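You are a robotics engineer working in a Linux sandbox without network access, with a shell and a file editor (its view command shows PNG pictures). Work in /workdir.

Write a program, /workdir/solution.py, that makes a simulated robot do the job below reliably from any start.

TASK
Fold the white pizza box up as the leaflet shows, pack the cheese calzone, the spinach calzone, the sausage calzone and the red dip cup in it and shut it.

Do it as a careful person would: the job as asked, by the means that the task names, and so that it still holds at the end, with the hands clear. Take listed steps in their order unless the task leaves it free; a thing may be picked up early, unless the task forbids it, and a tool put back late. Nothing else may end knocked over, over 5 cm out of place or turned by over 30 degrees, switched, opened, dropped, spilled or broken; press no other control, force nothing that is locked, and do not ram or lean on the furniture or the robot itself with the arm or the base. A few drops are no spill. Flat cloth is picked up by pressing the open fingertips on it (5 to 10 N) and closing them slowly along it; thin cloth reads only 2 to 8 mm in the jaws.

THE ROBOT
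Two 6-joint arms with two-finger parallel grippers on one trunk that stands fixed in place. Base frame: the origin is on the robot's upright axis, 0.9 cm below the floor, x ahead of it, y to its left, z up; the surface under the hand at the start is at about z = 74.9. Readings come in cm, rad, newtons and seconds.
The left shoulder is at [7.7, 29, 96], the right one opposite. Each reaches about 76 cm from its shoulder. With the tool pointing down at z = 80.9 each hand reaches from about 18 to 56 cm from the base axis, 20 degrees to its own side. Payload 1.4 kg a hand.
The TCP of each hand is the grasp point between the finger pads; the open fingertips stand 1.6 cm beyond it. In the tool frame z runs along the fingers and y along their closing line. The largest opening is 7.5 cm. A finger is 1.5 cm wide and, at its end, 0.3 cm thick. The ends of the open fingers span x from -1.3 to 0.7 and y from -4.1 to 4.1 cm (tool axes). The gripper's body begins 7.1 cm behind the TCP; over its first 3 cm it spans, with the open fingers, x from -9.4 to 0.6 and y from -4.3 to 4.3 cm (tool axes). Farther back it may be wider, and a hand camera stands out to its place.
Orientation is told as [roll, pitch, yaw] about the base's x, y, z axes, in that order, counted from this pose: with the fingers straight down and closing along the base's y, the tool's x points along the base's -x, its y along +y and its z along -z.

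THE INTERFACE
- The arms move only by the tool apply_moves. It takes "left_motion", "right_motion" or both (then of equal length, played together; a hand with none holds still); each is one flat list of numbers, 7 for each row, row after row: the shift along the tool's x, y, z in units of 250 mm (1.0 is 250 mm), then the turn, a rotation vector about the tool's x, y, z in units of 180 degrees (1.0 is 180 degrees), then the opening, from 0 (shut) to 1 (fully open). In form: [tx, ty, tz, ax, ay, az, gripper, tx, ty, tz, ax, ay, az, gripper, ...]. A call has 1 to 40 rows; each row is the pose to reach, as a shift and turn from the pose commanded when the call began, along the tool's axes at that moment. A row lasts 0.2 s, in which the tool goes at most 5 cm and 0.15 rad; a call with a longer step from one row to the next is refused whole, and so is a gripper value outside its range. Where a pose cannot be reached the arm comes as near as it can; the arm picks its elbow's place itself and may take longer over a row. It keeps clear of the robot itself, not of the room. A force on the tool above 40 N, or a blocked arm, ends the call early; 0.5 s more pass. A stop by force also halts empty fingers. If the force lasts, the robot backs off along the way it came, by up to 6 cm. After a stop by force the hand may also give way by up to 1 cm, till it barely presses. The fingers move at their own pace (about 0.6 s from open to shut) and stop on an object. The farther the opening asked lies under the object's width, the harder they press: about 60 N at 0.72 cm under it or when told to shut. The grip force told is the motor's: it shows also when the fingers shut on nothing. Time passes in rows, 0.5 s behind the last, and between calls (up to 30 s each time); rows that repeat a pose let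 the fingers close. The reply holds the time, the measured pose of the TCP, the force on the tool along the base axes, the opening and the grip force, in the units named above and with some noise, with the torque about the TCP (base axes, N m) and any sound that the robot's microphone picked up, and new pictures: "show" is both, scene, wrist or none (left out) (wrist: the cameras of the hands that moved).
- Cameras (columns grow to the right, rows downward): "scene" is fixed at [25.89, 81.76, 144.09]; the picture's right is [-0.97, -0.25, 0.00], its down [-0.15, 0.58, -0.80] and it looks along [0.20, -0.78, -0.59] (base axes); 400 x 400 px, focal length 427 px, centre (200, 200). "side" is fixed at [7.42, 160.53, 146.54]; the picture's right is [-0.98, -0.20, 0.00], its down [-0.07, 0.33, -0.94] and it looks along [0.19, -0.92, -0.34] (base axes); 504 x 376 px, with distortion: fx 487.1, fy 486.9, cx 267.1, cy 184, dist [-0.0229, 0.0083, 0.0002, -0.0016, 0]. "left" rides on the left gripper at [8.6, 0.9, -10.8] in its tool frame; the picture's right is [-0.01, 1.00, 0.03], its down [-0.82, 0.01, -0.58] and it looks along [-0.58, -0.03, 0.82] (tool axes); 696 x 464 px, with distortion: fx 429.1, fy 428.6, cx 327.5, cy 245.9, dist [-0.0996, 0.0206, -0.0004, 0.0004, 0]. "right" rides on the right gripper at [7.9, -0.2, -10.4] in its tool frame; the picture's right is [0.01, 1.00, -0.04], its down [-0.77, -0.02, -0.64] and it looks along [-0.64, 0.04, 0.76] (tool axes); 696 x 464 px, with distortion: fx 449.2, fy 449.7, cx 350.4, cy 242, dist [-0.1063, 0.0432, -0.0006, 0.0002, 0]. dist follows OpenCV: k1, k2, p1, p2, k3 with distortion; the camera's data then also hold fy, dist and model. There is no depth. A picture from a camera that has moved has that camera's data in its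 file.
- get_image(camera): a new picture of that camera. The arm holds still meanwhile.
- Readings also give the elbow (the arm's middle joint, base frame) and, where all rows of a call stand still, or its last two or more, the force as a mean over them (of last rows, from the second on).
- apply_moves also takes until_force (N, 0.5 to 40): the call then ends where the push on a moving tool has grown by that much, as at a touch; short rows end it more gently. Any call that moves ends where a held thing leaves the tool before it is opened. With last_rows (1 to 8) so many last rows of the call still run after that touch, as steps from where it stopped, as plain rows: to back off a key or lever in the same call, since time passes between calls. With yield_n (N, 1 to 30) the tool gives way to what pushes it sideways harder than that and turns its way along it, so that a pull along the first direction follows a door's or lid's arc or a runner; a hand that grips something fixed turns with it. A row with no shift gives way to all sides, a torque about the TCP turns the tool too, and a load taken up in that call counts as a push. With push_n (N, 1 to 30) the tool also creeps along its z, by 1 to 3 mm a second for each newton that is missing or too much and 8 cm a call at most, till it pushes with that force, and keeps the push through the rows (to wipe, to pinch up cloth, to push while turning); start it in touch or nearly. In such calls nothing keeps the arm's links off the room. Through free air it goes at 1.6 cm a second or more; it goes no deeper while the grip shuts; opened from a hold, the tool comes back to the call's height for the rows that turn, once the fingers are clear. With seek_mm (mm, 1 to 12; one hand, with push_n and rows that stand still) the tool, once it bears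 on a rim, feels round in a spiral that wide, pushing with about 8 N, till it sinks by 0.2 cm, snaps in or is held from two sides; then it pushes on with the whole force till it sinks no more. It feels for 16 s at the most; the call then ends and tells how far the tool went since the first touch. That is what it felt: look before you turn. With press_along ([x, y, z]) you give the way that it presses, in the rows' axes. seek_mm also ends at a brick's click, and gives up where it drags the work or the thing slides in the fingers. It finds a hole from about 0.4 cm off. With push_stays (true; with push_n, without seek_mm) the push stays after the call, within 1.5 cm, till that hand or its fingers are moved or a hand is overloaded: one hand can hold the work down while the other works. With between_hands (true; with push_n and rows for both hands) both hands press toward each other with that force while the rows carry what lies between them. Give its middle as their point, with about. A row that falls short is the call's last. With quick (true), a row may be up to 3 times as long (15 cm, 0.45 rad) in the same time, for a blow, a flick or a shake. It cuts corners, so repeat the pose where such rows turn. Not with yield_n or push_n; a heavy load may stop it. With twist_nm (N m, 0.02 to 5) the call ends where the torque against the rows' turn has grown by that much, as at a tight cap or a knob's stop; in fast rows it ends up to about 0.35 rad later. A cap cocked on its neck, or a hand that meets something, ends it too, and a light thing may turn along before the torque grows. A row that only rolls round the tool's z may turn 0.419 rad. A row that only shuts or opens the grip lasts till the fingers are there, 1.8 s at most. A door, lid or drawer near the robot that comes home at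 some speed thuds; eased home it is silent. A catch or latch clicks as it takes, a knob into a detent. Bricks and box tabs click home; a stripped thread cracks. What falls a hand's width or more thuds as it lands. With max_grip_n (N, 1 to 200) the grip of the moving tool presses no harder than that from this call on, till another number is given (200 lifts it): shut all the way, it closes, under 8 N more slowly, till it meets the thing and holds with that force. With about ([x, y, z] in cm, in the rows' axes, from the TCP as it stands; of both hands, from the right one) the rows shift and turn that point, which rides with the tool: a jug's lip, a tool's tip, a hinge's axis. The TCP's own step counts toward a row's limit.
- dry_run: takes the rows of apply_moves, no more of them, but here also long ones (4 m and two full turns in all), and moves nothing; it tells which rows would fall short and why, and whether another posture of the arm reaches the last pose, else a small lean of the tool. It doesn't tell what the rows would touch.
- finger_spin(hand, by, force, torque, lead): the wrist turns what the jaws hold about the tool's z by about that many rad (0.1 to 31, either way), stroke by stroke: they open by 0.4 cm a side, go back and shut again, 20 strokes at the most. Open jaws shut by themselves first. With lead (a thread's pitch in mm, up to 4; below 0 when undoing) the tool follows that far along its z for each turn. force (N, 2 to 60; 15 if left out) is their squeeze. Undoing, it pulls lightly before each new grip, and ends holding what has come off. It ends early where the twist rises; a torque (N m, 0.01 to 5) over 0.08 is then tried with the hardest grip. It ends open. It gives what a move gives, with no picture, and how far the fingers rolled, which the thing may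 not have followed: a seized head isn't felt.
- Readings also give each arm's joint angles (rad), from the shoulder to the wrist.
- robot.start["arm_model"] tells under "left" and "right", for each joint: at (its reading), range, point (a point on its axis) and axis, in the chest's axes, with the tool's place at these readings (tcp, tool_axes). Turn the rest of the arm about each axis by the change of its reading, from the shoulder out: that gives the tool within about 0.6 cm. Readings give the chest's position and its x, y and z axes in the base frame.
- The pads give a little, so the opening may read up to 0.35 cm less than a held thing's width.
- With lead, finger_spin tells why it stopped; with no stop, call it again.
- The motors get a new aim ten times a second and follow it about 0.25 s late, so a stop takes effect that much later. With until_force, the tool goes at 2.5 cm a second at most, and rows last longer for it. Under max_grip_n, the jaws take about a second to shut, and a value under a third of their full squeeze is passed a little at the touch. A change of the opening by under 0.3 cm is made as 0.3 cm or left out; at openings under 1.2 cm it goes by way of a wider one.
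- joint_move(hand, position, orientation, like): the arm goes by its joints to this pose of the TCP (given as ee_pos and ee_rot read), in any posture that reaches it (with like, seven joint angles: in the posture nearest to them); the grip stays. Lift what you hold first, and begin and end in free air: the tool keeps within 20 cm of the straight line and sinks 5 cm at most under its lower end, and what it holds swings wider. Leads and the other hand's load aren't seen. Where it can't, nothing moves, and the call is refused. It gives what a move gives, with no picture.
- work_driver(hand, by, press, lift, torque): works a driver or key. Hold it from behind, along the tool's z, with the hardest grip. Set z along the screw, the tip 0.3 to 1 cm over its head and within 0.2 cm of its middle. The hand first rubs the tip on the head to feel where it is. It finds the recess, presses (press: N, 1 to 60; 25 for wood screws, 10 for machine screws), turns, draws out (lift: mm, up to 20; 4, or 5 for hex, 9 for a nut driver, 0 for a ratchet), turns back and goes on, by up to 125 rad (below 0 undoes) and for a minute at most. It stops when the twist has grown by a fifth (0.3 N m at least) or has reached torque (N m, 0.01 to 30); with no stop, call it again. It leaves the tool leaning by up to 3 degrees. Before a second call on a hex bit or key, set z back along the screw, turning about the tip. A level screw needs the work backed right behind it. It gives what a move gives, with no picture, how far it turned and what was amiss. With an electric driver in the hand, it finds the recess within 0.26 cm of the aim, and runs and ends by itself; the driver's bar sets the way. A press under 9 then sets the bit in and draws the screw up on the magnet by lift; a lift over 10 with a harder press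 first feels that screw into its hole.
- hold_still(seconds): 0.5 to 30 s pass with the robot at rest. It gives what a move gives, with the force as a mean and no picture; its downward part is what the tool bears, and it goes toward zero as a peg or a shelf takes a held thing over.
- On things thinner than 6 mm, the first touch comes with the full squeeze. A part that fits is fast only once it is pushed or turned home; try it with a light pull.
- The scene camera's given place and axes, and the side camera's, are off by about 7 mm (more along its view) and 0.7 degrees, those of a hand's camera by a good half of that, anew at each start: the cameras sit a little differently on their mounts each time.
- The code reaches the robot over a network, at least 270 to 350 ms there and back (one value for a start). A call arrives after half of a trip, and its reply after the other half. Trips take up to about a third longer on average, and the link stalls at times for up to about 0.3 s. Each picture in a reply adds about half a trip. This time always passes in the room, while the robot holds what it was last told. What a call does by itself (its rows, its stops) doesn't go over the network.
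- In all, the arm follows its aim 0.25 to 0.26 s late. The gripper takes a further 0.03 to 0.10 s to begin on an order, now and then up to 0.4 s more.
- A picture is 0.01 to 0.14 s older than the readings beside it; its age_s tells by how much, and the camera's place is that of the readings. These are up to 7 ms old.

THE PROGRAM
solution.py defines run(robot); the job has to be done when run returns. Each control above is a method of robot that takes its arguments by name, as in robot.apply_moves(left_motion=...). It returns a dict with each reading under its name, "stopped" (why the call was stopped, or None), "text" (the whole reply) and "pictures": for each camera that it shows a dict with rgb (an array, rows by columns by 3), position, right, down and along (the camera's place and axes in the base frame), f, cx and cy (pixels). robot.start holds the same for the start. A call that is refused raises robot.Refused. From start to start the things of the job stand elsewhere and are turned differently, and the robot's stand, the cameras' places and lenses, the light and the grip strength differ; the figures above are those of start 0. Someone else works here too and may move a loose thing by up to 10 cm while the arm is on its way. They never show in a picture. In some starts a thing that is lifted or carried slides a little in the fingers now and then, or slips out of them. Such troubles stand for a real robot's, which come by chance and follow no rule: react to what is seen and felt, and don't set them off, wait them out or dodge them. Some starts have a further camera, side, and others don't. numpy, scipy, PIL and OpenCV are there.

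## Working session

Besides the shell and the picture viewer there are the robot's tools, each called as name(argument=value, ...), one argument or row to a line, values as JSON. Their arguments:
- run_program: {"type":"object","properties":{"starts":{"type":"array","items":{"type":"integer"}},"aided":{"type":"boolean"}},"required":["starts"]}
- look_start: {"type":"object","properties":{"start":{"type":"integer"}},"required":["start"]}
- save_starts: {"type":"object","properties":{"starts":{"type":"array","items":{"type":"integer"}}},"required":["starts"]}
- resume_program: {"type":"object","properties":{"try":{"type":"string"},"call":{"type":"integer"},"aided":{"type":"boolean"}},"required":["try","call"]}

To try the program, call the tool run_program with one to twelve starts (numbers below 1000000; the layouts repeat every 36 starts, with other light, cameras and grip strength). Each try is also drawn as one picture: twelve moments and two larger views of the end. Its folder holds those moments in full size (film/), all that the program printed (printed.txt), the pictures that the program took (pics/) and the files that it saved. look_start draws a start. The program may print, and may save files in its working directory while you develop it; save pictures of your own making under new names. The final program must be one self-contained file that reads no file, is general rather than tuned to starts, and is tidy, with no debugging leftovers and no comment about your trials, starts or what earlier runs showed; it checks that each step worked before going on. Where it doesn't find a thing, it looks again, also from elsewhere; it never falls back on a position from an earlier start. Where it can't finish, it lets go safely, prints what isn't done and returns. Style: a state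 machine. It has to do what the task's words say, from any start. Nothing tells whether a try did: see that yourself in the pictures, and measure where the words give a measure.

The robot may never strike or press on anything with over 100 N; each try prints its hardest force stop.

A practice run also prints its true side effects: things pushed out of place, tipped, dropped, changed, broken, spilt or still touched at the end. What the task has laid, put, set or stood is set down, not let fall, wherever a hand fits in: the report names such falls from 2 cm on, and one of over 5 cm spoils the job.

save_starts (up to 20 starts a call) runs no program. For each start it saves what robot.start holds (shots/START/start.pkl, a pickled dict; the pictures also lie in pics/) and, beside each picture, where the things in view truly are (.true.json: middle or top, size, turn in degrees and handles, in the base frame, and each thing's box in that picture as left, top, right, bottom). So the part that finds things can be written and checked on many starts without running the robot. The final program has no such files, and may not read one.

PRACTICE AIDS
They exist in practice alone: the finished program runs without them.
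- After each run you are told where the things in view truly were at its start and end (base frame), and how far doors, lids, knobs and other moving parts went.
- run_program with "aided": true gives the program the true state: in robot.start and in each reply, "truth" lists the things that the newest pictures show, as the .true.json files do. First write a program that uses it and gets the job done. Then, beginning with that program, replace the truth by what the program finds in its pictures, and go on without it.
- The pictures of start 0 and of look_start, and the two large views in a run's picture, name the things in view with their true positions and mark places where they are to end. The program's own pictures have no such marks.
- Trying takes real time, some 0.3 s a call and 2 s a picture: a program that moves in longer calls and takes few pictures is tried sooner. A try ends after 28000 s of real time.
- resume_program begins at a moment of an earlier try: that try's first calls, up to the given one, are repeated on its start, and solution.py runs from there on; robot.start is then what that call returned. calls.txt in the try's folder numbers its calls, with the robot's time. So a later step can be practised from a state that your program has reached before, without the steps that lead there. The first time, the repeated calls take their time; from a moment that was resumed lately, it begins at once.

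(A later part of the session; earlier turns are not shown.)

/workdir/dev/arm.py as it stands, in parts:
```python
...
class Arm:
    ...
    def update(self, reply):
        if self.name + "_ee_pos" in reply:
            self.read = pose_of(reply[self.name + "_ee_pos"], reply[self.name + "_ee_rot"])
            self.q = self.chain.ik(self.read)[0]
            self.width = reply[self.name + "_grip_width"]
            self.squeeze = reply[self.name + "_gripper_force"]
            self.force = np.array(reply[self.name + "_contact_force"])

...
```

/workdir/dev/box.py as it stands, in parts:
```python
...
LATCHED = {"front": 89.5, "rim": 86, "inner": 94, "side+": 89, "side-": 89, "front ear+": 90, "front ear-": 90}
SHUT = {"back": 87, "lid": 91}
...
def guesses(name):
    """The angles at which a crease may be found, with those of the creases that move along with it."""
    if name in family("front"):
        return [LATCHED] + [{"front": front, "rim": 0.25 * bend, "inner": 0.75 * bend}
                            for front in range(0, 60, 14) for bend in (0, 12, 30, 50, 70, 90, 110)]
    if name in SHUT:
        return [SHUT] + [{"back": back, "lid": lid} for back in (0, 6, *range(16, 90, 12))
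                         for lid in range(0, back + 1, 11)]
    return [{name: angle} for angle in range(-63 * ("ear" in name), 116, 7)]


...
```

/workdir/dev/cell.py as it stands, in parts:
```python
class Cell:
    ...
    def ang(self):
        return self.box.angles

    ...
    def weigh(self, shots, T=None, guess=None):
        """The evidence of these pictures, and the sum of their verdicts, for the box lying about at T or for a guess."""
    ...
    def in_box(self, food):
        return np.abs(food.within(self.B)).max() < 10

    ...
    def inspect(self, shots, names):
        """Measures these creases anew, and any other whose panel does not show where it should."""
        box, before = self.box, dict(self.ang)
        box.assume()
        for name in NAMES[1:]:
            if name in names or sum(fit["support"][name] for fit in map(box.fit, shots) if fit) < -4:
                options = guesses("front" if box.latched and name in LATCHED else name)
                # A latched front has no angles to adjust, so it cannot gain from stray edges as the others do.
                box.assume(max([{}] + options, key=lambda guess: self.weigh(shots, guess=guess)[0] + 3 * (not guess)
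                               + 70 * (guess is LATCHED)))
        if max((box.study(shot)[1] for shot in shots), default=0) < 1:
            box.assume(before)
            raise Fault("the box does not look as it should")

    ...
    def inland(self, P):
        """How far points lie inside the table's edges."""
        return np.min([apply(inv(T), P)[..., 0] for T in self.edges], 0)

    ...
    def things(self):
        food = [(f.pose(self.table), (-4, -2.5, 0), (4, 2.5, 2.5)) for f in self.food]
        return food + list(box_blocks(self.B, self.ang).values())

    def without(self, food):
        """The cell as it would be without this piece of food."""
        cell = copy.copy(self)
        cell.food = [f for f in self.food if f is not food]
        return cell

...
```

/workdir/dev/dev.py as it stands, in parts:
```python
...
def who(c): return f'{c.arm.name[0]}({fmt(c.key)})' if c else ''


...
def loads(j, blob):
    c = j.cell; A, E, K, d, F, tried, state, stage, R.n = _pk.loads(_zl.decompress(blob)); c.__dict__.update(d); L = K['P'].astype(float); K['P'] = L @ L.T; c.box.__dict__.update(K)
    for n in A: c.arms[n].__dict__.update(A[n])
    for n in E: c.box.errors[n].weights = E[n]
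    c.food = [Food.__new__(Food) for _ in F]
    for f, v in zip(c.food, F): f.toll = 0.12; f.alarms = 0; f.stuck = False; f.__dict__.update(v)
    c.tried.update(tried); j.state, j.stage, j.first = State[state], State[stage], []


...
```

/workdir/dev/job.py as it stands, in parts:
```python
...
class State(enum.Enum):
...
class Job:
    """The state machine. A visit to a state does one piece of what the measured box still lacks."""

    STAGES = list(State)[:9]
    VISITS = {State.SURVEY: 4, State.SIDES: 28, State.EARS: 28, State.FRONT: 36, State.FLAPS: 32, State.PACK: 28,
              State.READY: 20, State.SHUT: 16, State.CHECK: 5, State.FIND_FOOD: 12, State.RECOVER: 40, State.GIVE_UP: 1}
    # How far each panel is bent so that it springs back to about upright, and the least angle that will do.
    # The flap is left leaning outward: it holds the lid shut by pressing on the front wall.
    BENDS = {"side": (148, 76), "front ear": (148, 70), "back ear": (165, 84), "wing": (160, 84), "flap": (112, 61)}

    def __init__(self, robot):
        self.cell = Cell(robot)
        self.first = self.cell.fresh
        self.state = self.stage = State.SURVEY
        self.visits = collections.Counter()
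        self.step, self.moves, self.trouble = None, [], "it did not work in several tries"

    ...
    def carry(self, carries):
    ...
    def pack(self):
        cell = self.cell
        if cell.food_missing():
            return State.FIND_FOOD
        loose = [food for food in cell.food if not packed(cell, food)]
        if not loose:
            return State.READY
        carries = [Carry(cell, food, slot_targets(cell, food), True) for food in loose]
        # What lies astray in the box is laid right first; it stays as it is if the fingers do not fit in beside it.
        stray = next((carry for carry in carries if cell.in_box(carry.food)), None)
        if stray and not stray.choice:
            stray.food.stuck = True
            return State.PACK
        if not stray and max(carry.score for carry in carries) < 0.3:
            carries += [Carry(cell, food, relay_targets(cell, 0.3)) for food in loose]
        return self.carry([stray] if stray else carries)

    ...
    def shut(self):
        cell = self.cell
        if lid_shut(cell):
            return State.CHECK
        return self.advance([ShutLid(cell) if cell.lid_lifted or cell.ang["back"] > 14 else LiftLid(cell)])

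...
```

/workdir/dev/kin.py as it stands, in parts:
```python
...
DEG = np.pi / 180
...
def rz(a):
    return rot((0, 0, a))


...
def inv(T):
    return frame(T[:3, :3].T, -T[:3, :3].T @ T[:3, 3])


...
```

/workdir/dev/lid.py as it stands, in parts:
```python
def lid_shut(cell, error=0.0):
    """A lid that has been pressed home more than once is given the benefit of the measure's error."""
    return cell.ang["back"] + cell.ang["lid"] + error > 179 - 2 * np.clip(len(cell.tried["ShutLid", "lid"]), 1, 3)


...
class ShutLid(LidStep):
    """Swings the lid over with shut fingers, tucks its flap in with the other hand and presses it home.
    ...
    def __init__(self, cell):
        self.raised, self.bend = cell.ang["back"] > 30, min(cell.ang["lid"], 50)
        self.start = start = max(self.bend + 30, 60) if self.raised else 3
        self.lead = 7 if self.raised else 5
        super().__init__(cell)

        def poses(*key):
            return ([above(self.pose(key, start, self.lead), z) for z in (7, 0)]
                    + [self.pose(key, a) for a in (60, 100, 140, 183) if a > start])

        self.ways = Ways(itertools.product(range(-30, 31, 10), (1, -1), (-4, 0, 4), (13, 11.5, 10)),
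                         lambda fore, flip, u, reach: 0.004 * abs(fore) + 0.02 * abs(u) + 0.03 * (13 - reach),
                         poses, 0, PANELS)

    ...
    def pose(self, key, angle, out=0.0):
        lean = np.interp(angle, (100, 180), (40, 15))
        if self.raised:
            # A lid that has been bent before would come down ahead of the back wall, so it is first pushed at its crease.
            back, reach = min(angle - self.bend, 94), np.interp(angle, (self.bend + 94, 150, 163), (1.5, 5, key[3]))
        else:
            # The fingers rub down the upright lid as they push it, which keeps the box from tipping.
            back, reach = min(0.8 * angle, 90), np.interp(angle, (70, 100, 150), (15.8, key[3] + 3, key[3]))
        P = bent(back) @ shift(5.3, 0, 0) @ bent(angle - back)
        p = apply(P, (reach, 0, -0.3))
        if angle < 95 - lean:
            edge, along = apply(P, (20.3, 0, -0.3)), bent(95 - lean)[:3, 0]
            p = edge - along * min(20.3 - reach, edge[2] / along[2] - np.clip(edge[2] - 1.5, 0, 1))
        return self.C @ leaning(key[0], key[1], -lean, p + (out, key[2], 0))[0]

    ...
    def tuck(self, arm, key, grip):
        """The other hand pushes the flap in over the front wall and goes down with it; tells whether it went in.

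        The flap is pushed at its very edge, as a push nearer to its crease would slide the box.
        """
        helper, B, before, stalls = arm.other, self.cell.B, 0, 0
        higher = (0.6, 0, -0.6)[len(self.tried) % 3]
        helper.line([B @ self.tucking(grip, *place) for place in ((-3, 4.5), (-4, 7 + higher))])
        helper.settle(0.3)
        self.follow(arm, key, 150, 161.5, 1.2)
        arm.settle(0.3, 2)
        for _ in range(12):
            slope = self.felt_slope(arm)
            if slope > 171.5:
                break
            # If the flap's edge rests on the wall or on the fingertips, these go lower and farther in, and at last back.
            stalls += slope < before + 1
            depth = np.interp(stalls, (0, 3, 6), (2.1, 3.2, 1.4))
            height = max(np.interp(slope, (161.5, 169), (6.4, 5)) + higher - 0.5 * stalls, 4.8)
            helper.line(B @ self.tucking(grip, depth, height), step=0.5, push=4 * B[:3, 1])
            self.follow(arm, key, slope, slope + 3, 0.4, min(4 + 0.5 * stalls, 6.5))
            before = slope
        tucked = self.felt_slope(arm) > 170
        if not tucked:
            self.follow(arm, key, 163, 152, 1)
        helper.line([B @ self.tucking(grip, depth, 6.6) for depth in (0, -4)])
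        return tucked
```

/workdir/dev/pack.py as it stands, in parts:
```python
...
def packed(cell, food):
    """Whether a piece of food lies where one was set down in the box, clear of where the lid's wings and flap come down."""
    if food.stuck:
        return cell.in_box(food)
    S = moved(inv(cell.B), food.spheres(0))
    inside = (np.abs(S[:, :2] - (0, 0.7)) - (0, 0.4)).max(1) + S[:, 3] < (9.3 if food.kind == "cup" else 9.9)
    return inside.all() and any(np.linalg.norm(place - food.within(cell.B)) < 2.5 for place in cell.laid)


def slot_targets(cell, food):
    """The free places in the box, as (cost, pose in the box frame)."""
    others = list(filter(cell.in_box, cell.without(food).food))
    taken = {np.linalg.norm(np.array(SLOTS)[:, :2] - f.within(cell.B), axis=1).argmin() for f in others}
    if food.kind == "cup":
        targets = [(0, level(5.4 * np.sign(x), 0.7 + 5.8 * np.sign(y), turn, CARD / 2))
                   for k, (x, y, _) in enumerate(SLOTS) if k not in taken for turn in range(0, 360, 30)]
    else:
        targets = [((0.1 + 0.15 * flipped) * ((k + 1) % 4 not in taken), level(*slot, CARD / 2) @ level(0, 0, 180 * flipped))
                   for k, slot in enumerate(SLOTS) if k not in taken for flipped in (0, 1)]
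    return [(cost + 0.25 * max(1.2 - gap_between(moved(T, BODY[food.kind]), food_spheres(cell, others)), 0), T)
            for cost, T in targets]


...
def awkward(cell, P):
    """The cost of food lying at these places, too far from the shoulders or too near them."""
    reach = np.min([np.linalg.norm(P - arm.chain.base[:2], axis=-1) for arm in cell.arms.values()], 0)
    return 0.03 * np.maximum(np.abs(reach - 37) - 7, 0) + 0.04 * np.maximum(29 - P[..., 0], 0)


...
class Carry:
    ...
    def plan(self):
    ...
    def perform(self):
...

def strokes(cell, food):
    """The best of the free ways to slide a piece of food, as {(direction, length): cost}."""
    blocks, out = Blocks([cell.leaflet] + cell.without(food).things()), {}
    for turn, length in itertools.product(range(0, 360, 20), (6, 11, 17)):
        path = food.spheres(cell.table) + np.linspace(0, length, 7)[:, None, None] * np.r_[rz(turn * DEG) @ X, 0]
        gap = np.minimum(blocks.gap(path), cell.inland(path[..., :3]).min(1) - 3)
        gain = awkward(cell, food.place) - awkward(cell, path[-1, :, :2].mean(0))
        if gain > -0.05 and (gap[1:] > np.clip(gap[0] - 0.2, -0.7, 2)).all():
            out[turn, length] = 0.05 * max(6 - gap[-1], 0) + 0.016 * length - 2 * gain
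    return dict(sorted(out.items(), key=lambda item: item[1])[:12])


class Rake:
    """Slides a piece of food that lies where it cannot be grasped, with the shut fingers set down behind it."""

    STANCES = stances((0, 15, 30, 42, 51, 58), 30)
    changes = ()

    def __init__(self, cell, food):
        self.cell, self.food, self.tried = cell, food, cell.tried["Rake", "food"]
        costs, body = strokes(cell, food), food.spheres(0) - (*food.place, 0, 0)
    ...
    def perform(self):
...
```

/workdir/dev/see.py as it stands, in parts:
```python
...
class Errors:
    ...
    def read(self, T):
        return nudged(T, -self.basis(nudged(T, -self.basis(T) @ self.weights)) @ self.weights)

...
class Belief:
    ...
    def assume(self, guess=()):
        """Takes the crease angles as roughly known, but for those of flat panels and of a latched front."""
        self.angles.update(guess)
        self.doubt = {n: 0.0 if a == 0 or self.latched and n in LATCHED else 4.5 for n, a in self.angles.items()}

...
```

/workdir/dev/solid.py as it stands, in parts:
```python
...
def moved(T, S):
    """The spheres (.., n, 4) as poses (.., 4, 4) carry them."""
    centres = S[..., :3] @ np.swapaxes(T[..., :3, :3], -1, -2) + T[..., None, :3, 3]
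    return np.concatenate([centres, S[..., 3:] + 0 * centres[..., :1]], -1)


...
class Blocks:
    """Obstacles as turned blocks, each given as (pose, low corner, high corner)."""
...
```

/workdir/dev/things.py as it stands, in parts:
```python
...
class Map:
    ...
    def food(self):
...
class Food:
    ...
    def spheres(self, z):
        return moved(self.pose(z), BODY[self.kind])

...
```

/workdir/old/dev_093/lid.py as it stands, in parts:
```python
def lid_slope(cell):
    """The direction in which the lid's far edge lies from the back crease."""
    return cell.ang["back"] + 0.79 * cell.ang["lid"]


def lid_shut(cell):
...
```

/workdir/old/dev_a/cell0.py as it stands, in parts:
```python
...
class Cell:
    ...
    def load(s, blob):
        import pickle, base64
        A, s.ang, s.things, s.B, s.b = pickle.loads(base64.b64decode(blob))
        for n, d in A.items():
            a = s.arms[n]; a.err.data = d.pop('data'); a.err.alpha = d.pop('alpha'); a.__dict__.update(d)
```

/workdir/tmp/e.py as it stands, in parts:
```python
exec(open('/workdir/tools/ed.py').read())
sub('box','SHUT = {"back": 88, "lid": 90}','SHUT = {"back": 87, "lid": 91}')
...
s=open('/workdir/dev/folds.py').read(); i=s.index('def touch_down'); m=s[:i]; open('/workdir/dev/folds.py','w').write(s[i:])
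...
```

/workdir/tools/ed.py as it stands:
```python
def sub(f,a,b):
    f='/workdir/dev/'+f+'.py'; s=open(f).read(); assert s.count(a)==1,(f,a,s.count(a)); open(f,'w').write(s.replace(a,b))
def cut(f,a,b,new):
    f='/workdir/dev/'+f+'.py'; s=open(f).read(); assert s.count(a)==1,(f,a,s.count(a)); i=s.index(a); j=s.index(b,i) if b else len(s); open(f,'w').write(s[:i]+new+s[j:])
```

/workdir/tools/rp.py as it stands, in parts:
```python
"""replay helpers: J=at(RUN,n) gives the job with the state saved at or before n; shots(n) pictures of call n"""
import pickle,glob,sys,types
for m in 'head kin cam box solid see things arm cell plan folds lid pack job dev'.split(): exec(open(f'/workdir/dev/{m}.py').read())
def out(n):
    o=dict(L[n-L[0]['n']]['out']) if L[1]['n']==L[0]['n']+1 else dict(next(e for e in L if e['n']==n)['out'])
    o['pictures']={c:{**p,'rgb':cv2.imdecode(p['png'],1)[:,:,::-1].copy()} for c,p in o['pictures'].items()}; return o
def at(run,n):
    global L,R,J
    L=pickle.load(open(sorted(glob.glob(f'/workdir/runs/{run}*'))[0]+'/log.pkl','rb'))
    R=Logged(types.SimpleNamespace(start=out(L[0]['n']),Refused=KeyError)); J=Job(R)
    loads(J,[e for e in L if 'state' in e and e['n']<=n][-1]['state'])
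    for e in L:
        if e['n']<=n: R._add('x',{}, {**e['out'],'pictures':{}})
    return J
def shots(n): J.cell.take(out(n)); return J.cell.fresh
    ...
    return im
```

```bash
cd /workdir && sed -n 98,125p dev/things.py && cat dev/arm.py | sed -n 1,276p
```

```text
class Food:
    def __init__(self, kind, place, yaw, doubt, score):
        self.kind, self.place, self.yaw, self.doubt, self.score = kind, place, yaw, doubt, score
        # What it costs a plan that this piece has to be taken out of the way.
        self.toll = 0.12
        # How often a close look missed it though it had not moved.
        self.alarms = 0
        # Whether it lies in the box where the fingers cannot take it.
        self.stuck = False

    def off(self, other):
        return np.linalg.norm(self.place - other.place)

    def pose(self, z):
        return frame(rz(self.yaw), (*self.place, z))

    def within(self, T):
        return apply(inv(T), np.r_[self.place, 0])[:2]

    def spheres(self, z):
        return moved(self.pose(z), BODY[self.kind])

    def put(self, T):
        self.place, self.yaw, self.doubt = T[:2, 3], yaw_of(T), 1.0


def find_edges(maps, middle):
class Fault(Exception):
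    """A step did not go as planned."""


class Arm:
    """Moves one arm. Poses are true ones; the motors' friction and the reading's error are allowed for."""

    DEAD = np.array([0.0055, 0.0055, 0.0035, 0.018, 0.017, 0.013])
    SAG = np.array([0, 0.004, 0.0025, 0.001, 0, 0])
    STIFF = np.array([80.0, 80, 80, 15, 10, 10])
    # How far (cm) the fingertips stay behind their reading for each newton that they push with.
    GIVE = 0.045

    def __init__(self, cell, name):
        self.cell, self.name = cell, name
        self.chain = Chain(name, cell.robot.start["arm_model"][name])
        self.err = Errors(self.chain)
        self.offset = np.eye(4)
        self.trim = np.zeros((2, 6))
        self.burden = np.zeros((0, 4))
        self.update(cell.robot.start)
        self.grip = self.width / 7.5
        self.restart()

    def restart(self):
        self.cmd, self.goal, self.cancelled = self.read.copy(), self.q.copy(), None
        self.way, self.load = np.zeros(6), np.zeros(6)

    def resync(self):
        """In free air, commands the present pose outright, as it is not sure where a failed move left the command."""
        T = self.read
        self.cell.call("joint_move", hand=self.name, position=T[:3, 3].tolist(), orientation=rpy_of(T).tolist(),
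                       like=self.chain.reading(self.q).tolist())
        self.restart()
        self.cmd = T

    def cancel(self):
        """A stop cancels the commands of both arms; the aim of a push is kept in mind."""
        self.cancelled, self.cmd = self.cmd if self.load.any() else None, self.read.copy()

    def resumed(self, count):
        """A motion of so many rows that takes a cancelled push up again."""
        if self.cancelled is None:
            return {}
        return self.motion([between(self.cmd, self.cancelled, min((k + 1) / 4, 1)) for k in range(count)], [self.grip] * count)

    def accept(self):
        """Takes the place where the arm has got to as its goal."""
        self.goal = self.q.copy()

    def update(self, reply):
        if self.name + "_ee_pos" in reply:
            self.read = pose_of(reply[self.name + "_ee_pos"], reply[self.name + "_ee_rot"])
            self.q = self.chain.ik(self.read)[0]
            self.width = reply[self.name + "_grip_width"]
            self.squeeze = reply[self.name + "_gripper_force"]
            self.force = np.array(reply[self.name + "_contact_force"])

    @property
    def other(self):
        return self.cell.arms["left" if self.name == "right" else "right"]

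    def pose(self):
        return self.err.true(self.read) @ self.offset

    def target(self):
        return self.err.true(self.chain.fk(self.goal)) @ self.offset

    def reading(self, T):
        """What is read when the tool truly stands at T."""
        return self.err.read(T @ inv(self.offset))

    def solve(self, readings):
        """Joint angles for poses as they are read."""
        Q, room = self.chain.ik(readings)
        if room.min() < min(self.chain.ik(self.read)[1], 0) - 0.06:
            raise Fault(f"{self.name} arm: the pose is out of its range")
        return np.clip(Q, self.chain.low + 0.02, self.chain.high - 0.02)

    def spheres(self):
        return arm_spheres(self.chain, self.chain.ik(self.pose())[0], self.width)

    def aims(self, Q, push=(0, 0, 0), spot=TIP):
        """Poses to command for these joint angles, so that the tool's spot pushes with that force."""
        out, before = [], self.load
        for k, q in enumerate(Q):
            way = np.clip(self.way + (q - self.goal) / 0.003, -1, 1)
            full = np.r_[push, cross(self.chain.fk(q)[:3, :3] @ spot, push)]
            load = before + (full - before) * min(1, (k + 1) / min(len(Q), 3))
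            # The motors take up their friction over several rows, or the force read jumps.
            n = int(np.abs(way - self.way)[:3].max() / (0.6 if np.linalg.norm(push) > 10 else 1.1)) + 1
            for t in np.arange(1, n + 1) / n:
                p, w, f = (a + t * (b - a) for a, b in ((self.goal, q), (self.way, way), (self.load, load)))
                J = self.chain.jacobian(p)
                friction = w * (self.DEAD + 0.00055 * np.abs(J[2])) + ((1 - w) * self.trim[0] + (1 + w) * self.trim[1]) / 2
                out.append(self.chain.fk(p + friction - self.SAG + J.T @ f / 100 / self.STIFF))
            self.goal, self.way, self.load = q, way, load
        return out

    def join(self, aims):
        """Fills in aims where a step would be too long for one row."""
        out = []
        for A, B in zip([self.cmd] + aims, aims):
            d, a = apart(A, B)
            n = int(max(d / 4.8, a / 0.145)) + 1
            out += [between(A, B, (i + 1) / n) for i in range(n)]
        return out

    def motion(self, aims, grips):
        """The rows through these aims, which from now on count as commanded."""
        rows = [(*D[:3, 3] / 25, *rotvec(D[:3, :3]) / np.pi, grip) for D, grip in zip(inv(self.cmd) @ aims, grips)]
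        self.cmd, self.grip, self.cancelled = aims[-1], rows[-1][-1], None
        return {self.name + "_motion": np.ravel(rows).tolist()}

    def send(self, aims, width=None, hold=1, loose=False, **options):
        """Plays the aims. The opening goes to width (cm), or through a list of widths.

        A loose move goes on where the fingers lose what is between them.
        """
        hold = hold if self.other.cancelled is None else max(hold, 4 - len(aims))
        aims = self.join(aims + [aims[-1] if aims else self.cmd] * hold)
        grips = np.atleast_1d(self.grip if width is None else np.divide(width, 7.5))
        grips = np.interp(np.arange(len(aims)), np.linspace(0, max(len(aims) - hold - 1, 1), len(grips)), grips)
        show = options.pop("show", "none")
        for k in range(0, len(aims), 40):
            passed = [self.cmd] + aims[k:k + 40]
            reply = self.cell.call("apply_moves", **self.motion(passed[1:], grips[k:]), **self.other.resumed(len(passed) - 1),
                                   show=show if k + 40 >= len(aims) else "none", **options)
            if reply["stopped"]:
                self.cancel()
                self.other.cancel()
                if "held thing left" in reply["stopped"] and (loose or self.other.name + " hand" in reply["stopped"]):
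                    done = min(k + int(re.search(r"row (\d+)", reply["stopped"])[1]), len(aims) - 1)
                    return self.send(aims[done:], grips[done:] * 7.5, 0, loose, show=show)
                self.restart()
                raise Fault(f"{self.name} arm: {reply['stopped']}")
            short = re.search(r"out of reach.*row (\d+): (.*?); short by ([\d.]+)", reply["text"])
            if short:
                A, B = passed[int(short[1]) - 1:][:2]
                self.cmd = between(B, A, min(1, float(short[3]) / (apart(A, B)[0] + 1e-6)))
                self.accept()
                raise Fault(f"{self.name} arm: {short[2]}")
        return reply

    def line(self, poses, step=1.5, turn=0.1, push=(0, 0, 0), spot=TIP, **options):
        """Straight lines through the poses."""
        path, A = [], self.chain.fk(self.goal)
        for T in np.reshape(poses, (-1, 4, 4)):
            B = self.reading(T)
            d, a = apart(A, B)
            n = int(max(d / step, a / turn) - 1e-6) + 1
            path += [between(A, B, (i + 1) / n) for i in range(n)]
            A = B
        return self.send(self.aims(self.solve(np.array(path)), push, spot), **options)

    def through(self, poses, push, spots, widths=None, **options):
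        """Goes on from where it has got to through close poses, each with its own spot and opening."""
        self.accept()
        aims, openings = [], [self.grip * 7.5]
        for k, (T, spot) in enumerate(zip(poses, spots)):
            more = self.aims([self.solve(self.reading(T))], push, spot)
            aims += more
            openings += openings[-1:] * (len(more) - 1) + [widths[k] if widths else openings[-1]]
        return self.send(aims, openings[1:], loose=True, **options)

    def nudge(self, way, step=1.5, **options):
        """A straight move from where the hand has got to."""
        self.accept()
        return self.line(shift(*way) @ self.pose(), step, **options)

    def bear(self, push, spot=TIP, rows=3, **options):
        """Pushes, where the hand has got to, with this force."""
        self.accept()
        return self.send(self.aims([self.goal] * rows, push, spot), loose=True, **options)

    def rise(self, height, aside=(0, 0, 0), **options):
        """Ends any push and lifts the hand, toward the shoulder as far as its reach demands."""
        self.accept()
        T = self.pose()
        home = unit((self.chain.base - T[:3, 3]) * (1, 1, 0))
        ends = [shift(*(height * Z + aside + back * home)) @ T for back in (0, 1, 2, -1, 4, -3)]
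        end = max(ends, key=lambda E: min(self.chain.ik(self.reading(E))[1], 0))
        return self.line([T] * (1 + self.load.any()) + [end], loose=True, **options)

    def jaws(self, width, rows=3, **options):
        return self.send([], width, rows, **options)

    def slack(self):
        """The aim that takes the strain off the joints, so that the hand does not creep on."""
        self.goal, self.way, self.load = self.q.copy(), np.zeros(6), np.zeros(6)
        return self.chain.fk(self.goal - self.SAG)

    def adapt(self, rate):
        """Learns each joint's friction, in the way that it last went, from how far it stayed short."""
        short = np.clip(self.goal - self.q, -0.02, 0.02) * (np.abs(self.way) > 0.9)
        self.trim[(self.way > 0).astype(int), range(6)] += rate * short

    def settle(self, within=0.15, tries=3):
        """In free air, takes out what the arm has stayed short of its goal."""
        for _ in range(tries):
            d, a = apart(self.read, self.chain.fk(self.goal))
            if d < within and a < 0.025:
                break
            self.adapt(0.7)
            short = self.goal - self.q
            self.way = np.where(np.abs(short) > 0.003, np.sign(short), self.way)
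            self.send(self.aims([self.goal]))

    def go(self, T, width=None, **options):
        """Goes to a pose through free air."""
        end = self.solve(self.reading(T))
        gap = self.cell.gauge(self, max(self.width, width or 0))
        self.trim *= 0.5
        Q = [q for a, b in self.route(self.goal, end, gap) for q in self.steps(a, b, 3.4, 0.115)]
        return self.send(self.aims(self.lowered(Q, gap) if len(self.burden) else Q), width, **options)

    def lowered(self, Q, gap):
        """The path, brought as far down as there is room, so that what the hand carries has no long way to fall."""
        T, down = self.chain.fk(np.array(Q)), np.eye(4) - shift(*Z)
        height, drop = lowest(moved(T, self.burden)) - self.cell.table, np.zeros(len(Q))
        for _ in range(30):
            trial = np.clip(height - 3, 0, drop + 0.5)
            q, room = self.chain.ik(T + trial[:, None, None] * down)
            drop = np.where((room > 0.03) & (gap(q) > 2.9), trial, drop)
        run = np.cumsum(np.r_[0, np.linalg.norm(np.diff(T[:, :2, 3], axis=0), axis=1) + 0.3])
        eased = (height - drop - 0.5 * np.abs(run - run[:, None])).max(1)
        return self.chain.ik(T + np.maximum(height - eased, 0)[:, None, None] * down)[0]

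    def steps(self, a, b, step, turn):
        T = self.chain.fk(np.linspace(a, b, 5))
        d, w = np.max([apart(A, B) for A, B in zip(T, T[1:])], 0) * 4
        return np.linspace(a, b, int(max(d / step, w / turn)) + 2)[1:]

    def route(self, start, end, gap):
        """Legs in joint space that keep clear of everything; the ends may lie closer than the rest."""
        ends = [(self.chain.fk(q), min(gap(q) - 0.3, 2.5)) for q in (start, end)]

        def clear(a, b):
            Q = self.steps(a, b, 1.5, 0.08)
            P = self.chain.fk(Q)[:, :3, 3]
            need = np.min([g + 0.2 * np.linalg.norm(P - T[:3, 3], axis=1) for T, g in ends], 0)
            return (gap(Q) > np.minimum(need, 2.5)).all()

        def raised(q, T):
            ways = [T @ shift(0, 0, -back) for back in (0, 4)]
            Q, room = self.chain.ik(np.array([shift(0, 0, up) @ A for up in (5, 10) for A in ways]))
            return [p for p in Q[room > 0.05] if clear(q, p)]

        if clear(start, end):
            return [(start, end)]
        trees = [[[q]] + [[q, p] for p in raised(q, T)] for q, (T, _) in zip((start, end), ends)]
        for a in trees[0]:
            for b in trees[1]:
                if clear(a[-1], b[-1]):
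                    return list(zip(a + b[::-1], (a + b[::-1])[1:]))
        rng = np.random.default_rng(0)
        for k in range(1500):
            target = np.clip(start + (end - start) * rng.random() + rng.normal(0, 0.6, 6),
                             self.chain.low + 0.1, self.chain.high - 0.1)
            joined = []
            for tree in trees[::1 if k % 2 else -1]:
                near = min(tree, key=lambda p: np.linalg.norm(p[-1] - target))
                if not joined:
                    target = near[-1] + (target - near[-1]) * min(1, 0.7 / np.linalg.norm(target - near[-1]))
                if self.chain.ik(self.chain.fk(target))[1] < 0.05 or not clear(near[-1], target):
                    break
                tree.append(near + [target])
                joined.append(tree)
            if len(joined) == 2:
                nodes, legs = trees[0][-1] + trees[1][-1][-2::-1], []
                while len(nodes) > 1:
                    far = next(j for j in range(len(nodes) - 1, 0, -1) if j == 1 or clear(nodes[0], nodes[j]))
                    legs.append((nodes[0], nodes[far]))
                    nodes = nodes[far:]
                return legs
        raise Fault(f"{self.name} arm: no free way")
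```

```bash
cd /workdir && cat > tmp/e1.py <<'E'
exec(open('/workdir/tools/ed.py').read())
sub('things','''        # Whether it lies in the box where the fingers cannot take it.
        self.stuck = False
''','''        # How often it lay in the box so that the fingers could not take it.
        self.stuck = 0
''')
sub('pack','''    if food.stuck:
''','''    if food.stuck > 3:
''')
sub('pack','0.7 + 5.8 * np.sign(y)','0.5 + 5.6 * np.sign(y)')
cut('pack','def strokes(cell, food):','class Rake:','''def strokes(cell, food):
    """The best free ways to slide a piece of food into reach, or off the walls of the box, as {(direction, length): cost}."""
    blocks, boxed, out = Blocks([cell.leaflet] + cell.without(food).things()), cell.in_box(food), {}
    for turn, length in itertools.product(range(0, 360, 20), (1, 2) if boxed else (6, 11, 17)):
        path = food.spheres(cell.table) + np.linspace(0, length, 7)[:, None, None] * np.r_[rz(turn * DEG) @ X, 0]
        gap = np.minimum(blocks.gap(path), cell.inland(path[..., :3]).min(1) - 3)
        if boxed:
            costs = 0.2 * np.maximum(np.abs(moved(inv(cell.B), path)[..., :2]).max(1) - 6.5, 0).sum(1)
        else:
            costs = awkward(cell, path[..., :2].mean(1))
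        gain = costs[0] - costs[-1]
        if gain > -0.05 and (gap[1:] > np.clip(gap[0] - 0.2, -0.7, 2)).all():
            out[turn, length] = 0.05 * max(6 - gap[-1], 0) + 0.016 * length - 2 * gain
    return dict(sorted(out.items(), key=lambda item: item[1])[:12])


''')
sub('job','''        # What lies astray in the box is laid right first; it stays as it is if the fingers do not fit in beside it.
        stray = next((carry for carry in carries if cell.in_box(carry.food)), None)
        if stray and not stray.choice:
            stray.food.stuck = True
            return State.PACK
''','''        # What lies astray in the box is laid right first; if the fingers do not fit in beside it, it is slid free.
        stray = next((carry for carry in carries if cell.in_box(carry.food)), None)
        if stray and not stray.choice:
            stray.food.stuck += 1
            self.step = Rake(cell, stray.food)
            if self.step.choice:
                self.step.perform()
            return State.PACK
''')
sub('job','"back ear": (165, 84)','"back ear": (169, 85)')
sub('job','cell.lid_lifted or cell.ang["back"] > 14','cell.lid_lifted or lid_slope(cell) > 14')
sub('box','for lid in range(0, back + 1, 11)]','for lid in range(0, min(3 * back + 1, 90), 11)]')
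sub('cell','''                # A latched front has no angles to adjust, so it cannot gain from stray edges as the others do.
                box.assume(max([{}] + options, key=lambda guess: self.weigh(shots, guess=guess)[0] + 3 * (not guess)
                               + 70 * (guess is LATCHED)))
''','''                # A latched front or a shut lid has few angles to adjust, so it cannot gain from stray edges as the others do.
                box.assume(max([{}] + options, key=lambda guess: self.weigh(shots, guess=guess)[0] + 3 * (not guess)
                               + 70 * (guess is LATCHED) + 15 * (guess is SHUT)))
''')
sub('lid','''def lid_shut(cell, error=0.0):''','''def lid_slope(cell):
    return cell.ang["back"] + cell.ang["lid"]


def lid_shut(cell, error=0.0):''')
sub('lid','''    return cell.ang["back"] + cell.ang["lid"] + error >''','''    return lid_slope(cell) + error >''')
sub('lid','''        self.raised, self.bend = cell.ang["back"] > 30, min(cell.ang["lid"], 50)
        self.start = start = max(self.bend + 30, 60) if self.raised else 3
''','''        self.raised, self.bend = lid_slope(cell) > 26, np.clip(cell.ang["lid"], 0, 50)
        self.start = start = min(lid_slope(cell) - 10, max(self.bend + 30, 66)) if self.raised else 3
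''')
sub('lid','''            back, reach = min(angle - self.bend, 94), np.interp(angle, (self.bend + 94, 150, 163), (1.5, 5, key[3]))
''','''            back = np.clip(angle - self.bend, 0, 94)
            reach = np.interp(angle, (55, 66, self.bend + 94, 150, 163), (13, 1.5, 1.5, 5, key[3]))
''')
sub('lid','for _ in range(12):','for _ in range(16):')
sub('dev','f.stuck = False; f.__dict__.update(v)','f.__dict__.update(v); f.stuck = 0')
E
python3 tmp/e1.py && grep -n "def moved" -A6 dev/solid.py && cat > tmp/t1.py <<'E'
exec(open('/workdir/tools/rp.py').read())
J=at('098_start437',509); c=J.cell
f=[f for f in c.food if c.in_box(f) and f.kind=='calzone'][0]
print(strokes(c,f)); r=Rake(c,f); print(r.choice and (who(r.choice), r.choice.score))
J=at('098_start438',619); c=J.cell; s=ShutLid(c); p=s.plan(c.B); print(s.raised,s.start,p.score,who(p.work),who(p.help))
E
export OMP_NUM_THREADS=1; python3 tmp/t1.py
```

```text
28:def moved(T, S):
29-    """The spheres (.., n, 4) as poses (.., 4, 4) carry them."""
30-    centres = S[..., :3] @ np.swapaxes(T[..., :3, :3], -1, -2) + T[..., None, :3, 3]
31-    return np.concatenate([centres, S[..., 3:] + 0 * centres[..., :1]], -1)
32-
33-
34-def lowest(S):
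{(320, 2): np.float64(-0.7785402907758104), (300, 2): np.float64(-0.7531783823270594), (340, 2): np.float64(-0.668266043709877), (280, 2): np.float64(-0.5620224409239946), (0, 2): np.float64(-0.4356563427999681), (260, 2): np.float64(-0.2842567759438346), (320, 1): np.float64(-0.23227014538790441), (300, 1): np.float64(-0.2195891911635282), (340, 1): np.float64(-0.17713302185493612), (280, 1): np.float64(-0.14061966941222243), (20, 2): np.float64(-0.10751088322799673), (0, 1): np.float64(-0.06082817139998259)}
('r(300,2,0.3,51,270,0)', np.float64(1.3553233649579375))
True 37.1647916889564 0.5559417574802776 r(30,-1,0,11.5) l(0,1)
```

```bash
cd /workdir && grep -c "lid_slope" dev/lid.py dev/job.py && ./blob 098_start437 509 098_start438 619 && ./mk blob x8 && ls -la solution.py && head -3 runs/098_start437/calls.txt | cut -c1-150
```

```text
dev/lid.py:4
dev/job.py:1Traceback (most recent call last):
  File "/workdir/./blob", line 7, in <module>
    B[float(e['out']['clock'])]=base64.b64encode(e['state']).decode(); print(d,e['n'],e['out']['clock'])
            ~~~~~~~~^^^^^^^^^
KeyError: 'clock'
```

```bash
cd /workdir && cat > blob <<'E'
#!/usr/bin/env python3
"""./blob RUN N [RUN N ...]: states saved at or before call N"""
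import sys,glob,base64,pickle
B={}
for r,n in zip(sys.argv[1::2],sys.argv[2::2]):
    d=glob.glob(f'/workdir/runs/{r}*')[0]; L=[e for e in pickle.load(open(d+'/log.pkl','rb')) if e['n']<=int(n)]; e=[e for e in L if 'state' in e][-1]
    c=[x for x in L if x['n']<=e['n'] and 'clock' in x['out']][-1]
    B[float(c['out']['clock'])]=base64.b64encode(e['state']).decode(); print(d,e['n'],'resume at',c['n'],c['out']['clock'])
open('/workdir/dev/blob.py','w').write(f"BLOB = {B!r}\n")
E
./blob 098_start437 509 098_start438 619 && ./mk blob x8 && ls -la solution.py
```

```text
/workdir/runs/098_start437 509 resume at 508 1549.4
/workdir/runs/098_start438 619 resume at 619 1832.2
-rw-r--r-- 1 agent agent 750246 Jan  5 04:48 solution.py
```

resume_program(
  try="098_start438",
  call=619,
  aided=true,
)

```text
start 438: the program ran to its end; ended at 2308 s after 129 calls; force stops 0; side effects: calzone cheese on the floor; calzone spinach on the floor; calzone meat on the floor; dip cup on the floor; picture: runs/099_start438/film.png
truly, at the start (base frame, cm): white pizza box middle [43.3, -10.7, 73.7], turned 155.0 degrees; cheese calzone middle [39.5, 21.7, 74.5], turned 51.0 degrees; white pizza box inside top [43.2, -10.9, 73.8], turned 155.0 degrees; spinach calzone middle [45.3, -64.2, 74.5], turned 74.0 degrees; sausage calzone middle [55.2, 15.6, 74.5], turned -79.0 degrees; red dip cup middle [25.7, -58.2, 74.8], turned 47.0 degrees; white pizza box right side middle [31.6, -5.4, 73.7], turned to 0.0 degrees (shut 90.0, open 0.0); white pizza box right front ear middle [37.1, 6.7, 73.7], turned to -0.0 degrees (shut 90.0, open 0.0); white pizza box lid middle [32.4, -34.5, 73.7], turned to 0.0 degrees (shut 90.0, open 0.0); white pizza box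 right back ear middle [26.1, -17.4, 73.7], turned to 0.0 degrees (shut 90.0, open 0.0); white pizza box back wall middle [37.7, -22.8, 73.7], turned to -0.0 degrees (shut 90.0, open 0.0); white pizza box front wall middle [48.8, 1.4, 73.7], turned to -0.0 degrees (shut 90.0, open 0.0); white pizza box right lid wing middle [21.5, -29.9, 73.7], turned to 0.0 degrees (shut 90.0, open 0.0); white pizza box left lid wing middle [43.0, -39.7, 73.7], turned to 0.0 degrees (shut 90.0, open 0.0); white pizza box wall top middle [50.1, 4.1, 73.7], turned to -0.0 degrees (shut 90.0, open 0.0); white pizza box lid flap middle [27.3, -45.7, 73.7], turned to 0.0 degrees (shut 90.0, open 0.0)
truly, at the end (base frame, cm): white pizza box middle [54.9, 41.1, 6.2], turned 161.0 degrees; cheese calzone middle [51.7, 48.5, 0.6], turned 128.0 degrees; spinach calzone middle [52.5, 35.3, 0.5], turned 158.0 degrees; sausage calzone middle [43.4, 57.2, 0.5], turned -163.0 degrees; red dip cup middle [57.5, 68.6, 0.8], turned 5.0 degrees
truly, parts that move: white pizza box right side turns from 90 (shut) to 0 (open) degrees: 0 at the start, 0 to 145.7 on the way, 88.7 at the end; white pizza box right front ear turns from 90 (shut) to 0 (open) degrees: -0 at the start, -25.9 to 153.3 on the way, 89.6 at the end; white pizza box lid turns from 90 (shut) to 0 (open) degrees: 0 at the start, -3.8 to 89.4 on the way, 55.4 at the end; white pizza box right back ear turns from 90 (shut) to 0 (open) degrees: 0 at the start, -25.8 to 168.9 on the way, 88.6 at the end; white pizza box back wall turns from 90 (shut) to 0 (open) degrees: -0 at the start, -0.4 to 42.3 on the way, 20.7 at the end; white pizza box front wall turns from 90 (shut) to 0 (open) degrees: -0 at the start, -9.4 to 91.3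 on the way, 89.5 at the end; white pizza box right lid wing turns from 90 (shut) to 0 (open) degrees: 0 at the start, 0 to 172 on the way, 92 at the end; white pizza box left lid wing turns from 90 (shut) to 0 (open) degrees: 0 at the start, 0 to 165.7 on the way, 94.6 at the end
[748] END SHUT faults 9 cpu 129
```

resume_program(
  try="098_start437",
  call=508,
  aided=true,
)

```text
start 437: the program ran to its end; ended at 2087 s after 183 calls; force stops 0; side effects: cheese calzone was let fall 4 cm into its place; picture: runs/100_start437/film.png
truly, at the start (base frame, cm): white pizza box middle [33.0, 17.0, 75.0], turned -177.0 degrees; cheese calzone middle [51.8, 42.2, 75.9], turned -169.0 degrees; white pizza box inside top [33.0, 16.8, 75.2], turned -177.0 degrees; spinach calzone middle [38.9, -45.2, 75.9], turned 125.0 degrees; sausage calzone middle [24.7, 43.5, 75.9], turned 169.0 degrees; red dip cup middle [41.9, -27.5, 76.2], turned -160.0 degrees; white pizza box right lid wing middle [22.6, -10.1, 75.0], turned to 0.0 degrees (shut 90.0, open 0.0); white pizza box lid middle [34.3, -9.1, 75.0], turned to 0.0 degrees (shut 90.0, open 0.0); white pizza box right back ear middle [20.9, 3.1, 75.0], turned to 0.0 degrees (shut 90.0, open 0.0); white pizza box back wall middle [33.7, 3.6, 75.0], turned to -0.0 degrees (shut 90.0, open 0.0); white pizza box lid flap middle [35.0, -21.5, 75.0], turned to 0.0 degrees (shut 90.0, open 0.0); white pizza box right side middle [20.2, 16.3, 75.0], turned to 0.0 degrees (shut 90.0, open 0.0); white pizza box left lid wing middle [46.2, -8.9, 75.0], turned to 0.0 degrees (shut 90.0, open 0.0); white pizza box front wall middle [32.3, 30.3, 75.0], turned to -0.0 degrees (shut 90.0, open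 0.0); white pizza box right front ear middle [19.5, 29.5, 75.0], turned to -0.0 degrees (shut 90.0, open 0.0); white pizza box wall top middle [32.1, 33.3, 75.0], turned to -0.0 degrees (shut 90.0, open 0.0)
truly, at the end (base frame, cm): white pizza box middle [42.9, 15.0, 75.0], turned 177.0 degrees; cheese calzone middle [37.6, 19.2, 76.2], turned 87.0 degrees; white pizza box inside top [42.9, 14.8, 75.2], turned 177.0 degrees; spinach calzone middle [48.0, 11.4, 76.2], turned -96.0 degrees; sausage calzone middle [41.4, -10.2, 76.2], turned -121.0 degrees; red dip cup middle [36.8, 8.2, 76.5], turned -47.0 degrees; white pizza box wall top middle [43.4, 25.3, 80.4], turned to 81.5 degrees (shut 90.0, open 0.0); white pizza box front wall middle [43.4, 25.6, 77.7], turned to 89.5 degrees (shut 90.0, open 0.0); white pizza box inner wall middle [43.4, 24.9, 77.8], turned to 97.6 degrees (shut 90.0, open 0.0); white pizza box lid flap middle [41.2, -22.2, 77.1], turned to 65.9 degrees (shut 90.0, open 0.0); white pizza box right side middle [32.7, 15.4, 77.7], turned to 88.7 degrees (shut 90.0, open 0.0); white pizza box left front ear middle [50.7, 25.0, 77.8], turned to 89.6 degrees (shut 90.0, open 0.0); white pizza box right lid wing middle [32.2, -11.0, 77.2], turned to 95.5 degrees (shut 90.0, open 0.0); filling hopper middle [59.4, -62.2, 78.1], turned 94.0 degrees; white pizza box lid middle [41.7, -11.1, 75.0], turned to -0.0 degrees (shut 90.0, open 0.0); white pizza box left side middle [53.1, 14.5, 77.7], turned to 88.8 degrees (shut 90.0, open 0.0)
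truly, parts that move: white pizza box right lid wing turns from 90 (shut) to 0 (open) degrees: 0 at the start, 0 to 166.6 on the way, 95.5 at the end; white pizza box lid turns from 90 (shut) to 0 (open) degrees: 0 at the start, -0.1 to 0.1 on the way, -0 at the end; white pizza box right back ear turns from 90 (shut) to 0 (open) degrees: 0 at the start, -18.1 to 164 on the way, 85.4 at the end; white pizza box back wall turns from 90 (shut) to 0 (open) degrees: -0 at the start, -0.5 to 2.9 on the way, 0 at the end; white pizza box lid flap turns from 90 (shut) to 0 (open) degrees: 0 at the start, 0 to 117.8 on the way, 65.9 at the end; white pizza box right side turns from 90 (shut) to 0 (open) degrees: 0 at the start, 0 to 142.9 on the way, 88.7 at the end; white pizza box left lid wing turns from 90 (shut) to 0 (open) degrees: 0 at the start, 0 to 172 on the way, 99.2 at the end; white pizza box front wall turns from 90 (shut) to 0 (open) degrees: -0 at the start, -13.3 to 91.2 on the way, 89.5 at the end
[692] END PACK faults 9 cpu 84
```

```bash
cd /workdir && ./ln 099 . 230 | head -50; ./ln 100 . 230 | head -50
```

```text
== 099_start438
[645]   heard thud, thud
[648]   disagrees left -16
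[648]   disagrees right 0
[648]   MISREAD back=21(90) lid=55(74)
[648] 619 ShutLid lid r(30,-1,0,11.5) l(0,1) v0.56 ^89 back=21(90) lid=55(74) flap=62(65) w+=92(92) w-=95(93) be+=89(88) be-=85(85) | 42.2 17.8 176 e12.7,23.3,-15
[648] FAULT SHUT the box does not look as it should
[648]   slow 33
[660] FAULT RECOVER the box is not in sight
[671] FAULT RECOVER the box is not in sight
[682] FAULT RECOVER the box is not in sight
[693] FAULT RECOVER the box is not in sight
[704] FAULT RECOVER the box is not in sight
[715] FAULT RECOVER the box is not in sight
[726] FAULT RECOVER the box is not in sight
[737] FAULT RECOVER the box is not in sight
[748] FAULT RECOVER the box is not in sight
[748] END SHUT faults 9 cpu 129
== 100_start437
[514]   hover calzone  shown 0.35 off 2.04 score 0.00
[519] 509 Rake che [38. 23.] r(300,2,0.3,51,270,0) v1.36 true [38. 23.] 175.0 [40. 21.] 175.0
[524]   hover calzone  shown 0.78 off 0.50 score 0.73
[529] 519 Rake che [40. 22.] l(260,1,1.5,51,240,330) v0.94 true [40. 21.] 175.0 [40. 20.] 174.0
[532]   hover calzone  shown 0.85 off 0.10 score 0.86
[545] 529 Carry calzone [40. 20.] l(180,0,0,0,0,3) v0.68 to [ 5.4 -2.6]-90 w4.79 d[-0.2  0.   0.1] seen [ 5.2 -3.2] 0.4 true [ 5.5 -3.9  1.2] 0
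[550]   hover calzone  shown 0.42 off 1.20 score 0.00
[564] 545 Carry calzone [ 37. -45.] r(180,-7,-40,0,0,3) v0.35 to [-5.4  3.8]90 w4.8 d[ 0.  -0.  -0.1] seen [-5.6  4.1] 0.3 true [-5.3  3.3  1.2] 0
[569]   hover calzone  shown 1.00 off 0.18 score 0.94
[576] 564 Carry calzone [24. 44.] l(180,7,30,0,0,14) v-0.30 to [ 0. 25.]60 seen [ 18.9 -26.8] 0.2 true [ 20.1 -27.6   0.9] 0
[576] FAULT PACK left arm: stopped in row 5 (left hand): the held thing left the tool; the commanded pose is now the measured o
[588] RECOVER [42.2 15.3 75.1] 178 ([42.9, 15.0, 75.0], 177.0) inland 23.4 ca[47. 12.] ca[37. 19.] ca[23. 44.] cu[36.  8.]
[592]   hover calzone  shown 0.99 off 0.10 score 0.93
[604] 588 Carry calzone [23. 44.] l(180,7,30,0,0,14) v-0.32 to [ 0. 25.]60 w4.8 d[-0.2 -0.   0. ] seen [ 0.3 25. ] 0.2 true [ 0.2 25.2  1.2] 0
[604] FAULT PACK a calzone is out of reach
[615] RECOVER [42.1 15.3 75.1] 178 ([42.9, 15.0, 75.0], 177.0) inland 23.4 ca[47. 12.] ca[37. 19.] ca[ 41. -10.] cu[36.  8.]
[615] FAULT PACK a calzone is out of reach
[626] RECOVER [42.1 15.3 75.2] 178 ([42.9, 15.0, 75.0], 177.0) inland 23.3 ca[47. 12.] ca[37. 19.] ca[ 41. -10.] cu[36.  9.]
[626] FAULT PACK a calzone is out of reach
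[637] RECOVER [42.1 15.3 75.2] 178 ([42.9, 15.0, 75.0], 177.0) inland 23.3 ca[47. 12.] ca[37. 19.] ca[ 41. -10.] cu[36.  9.]
[637] FAULT PACK a calzone is out of reach
[648] RECOVER [42.  15.4 75.2] 178 ([42.9, 15.0, 75.0], 177.0) inland 23.3 ca[47. 12.] ca[37. 19.] ca[ 41. -10.] cu[36.  9.]
[648] FAULT PACK a calzone is out of reach
[659] RECOVER [42.  15.4 75.2] 178 ([42.9, 15.0, 75.0], 177.0) inland 23.3 ca[47. 12.] ca[37. 19.] ca[ 41. -10.] cu[36.  9.]
[659] FAULT PACK a calzone is out of reach
[670] RECOVER [42.  15.4 75.2] 178 ([42.9, 15.0, 75.0], 177.0) inland 23.2 ca[47. 12.] ca[ 41. -10.] ca[37. 19.] cu[36.  9.]
[670] FAULT PACK a calzone is out of reach
[681] RECOVER [42.  15.4 75.2] 178 ([42.9, 15.0, 75.0], 177.0) inland 23.3 ca[47. 12.] ca[ 41. -10.] ca[37. 19.] cu[36.  9.]
[681] FAULT PACK a calzone is out of reach
[692] RECOVER [42.  15.4 75.2] 178 ([42.9, 15.0, 75.0], 177.0) inland 23.2 ca[47. 12.] ca[ 41. -10.] ca[37. 19.] cu[36.  9.]
[692] END PACK faults 9 cpu 84
```

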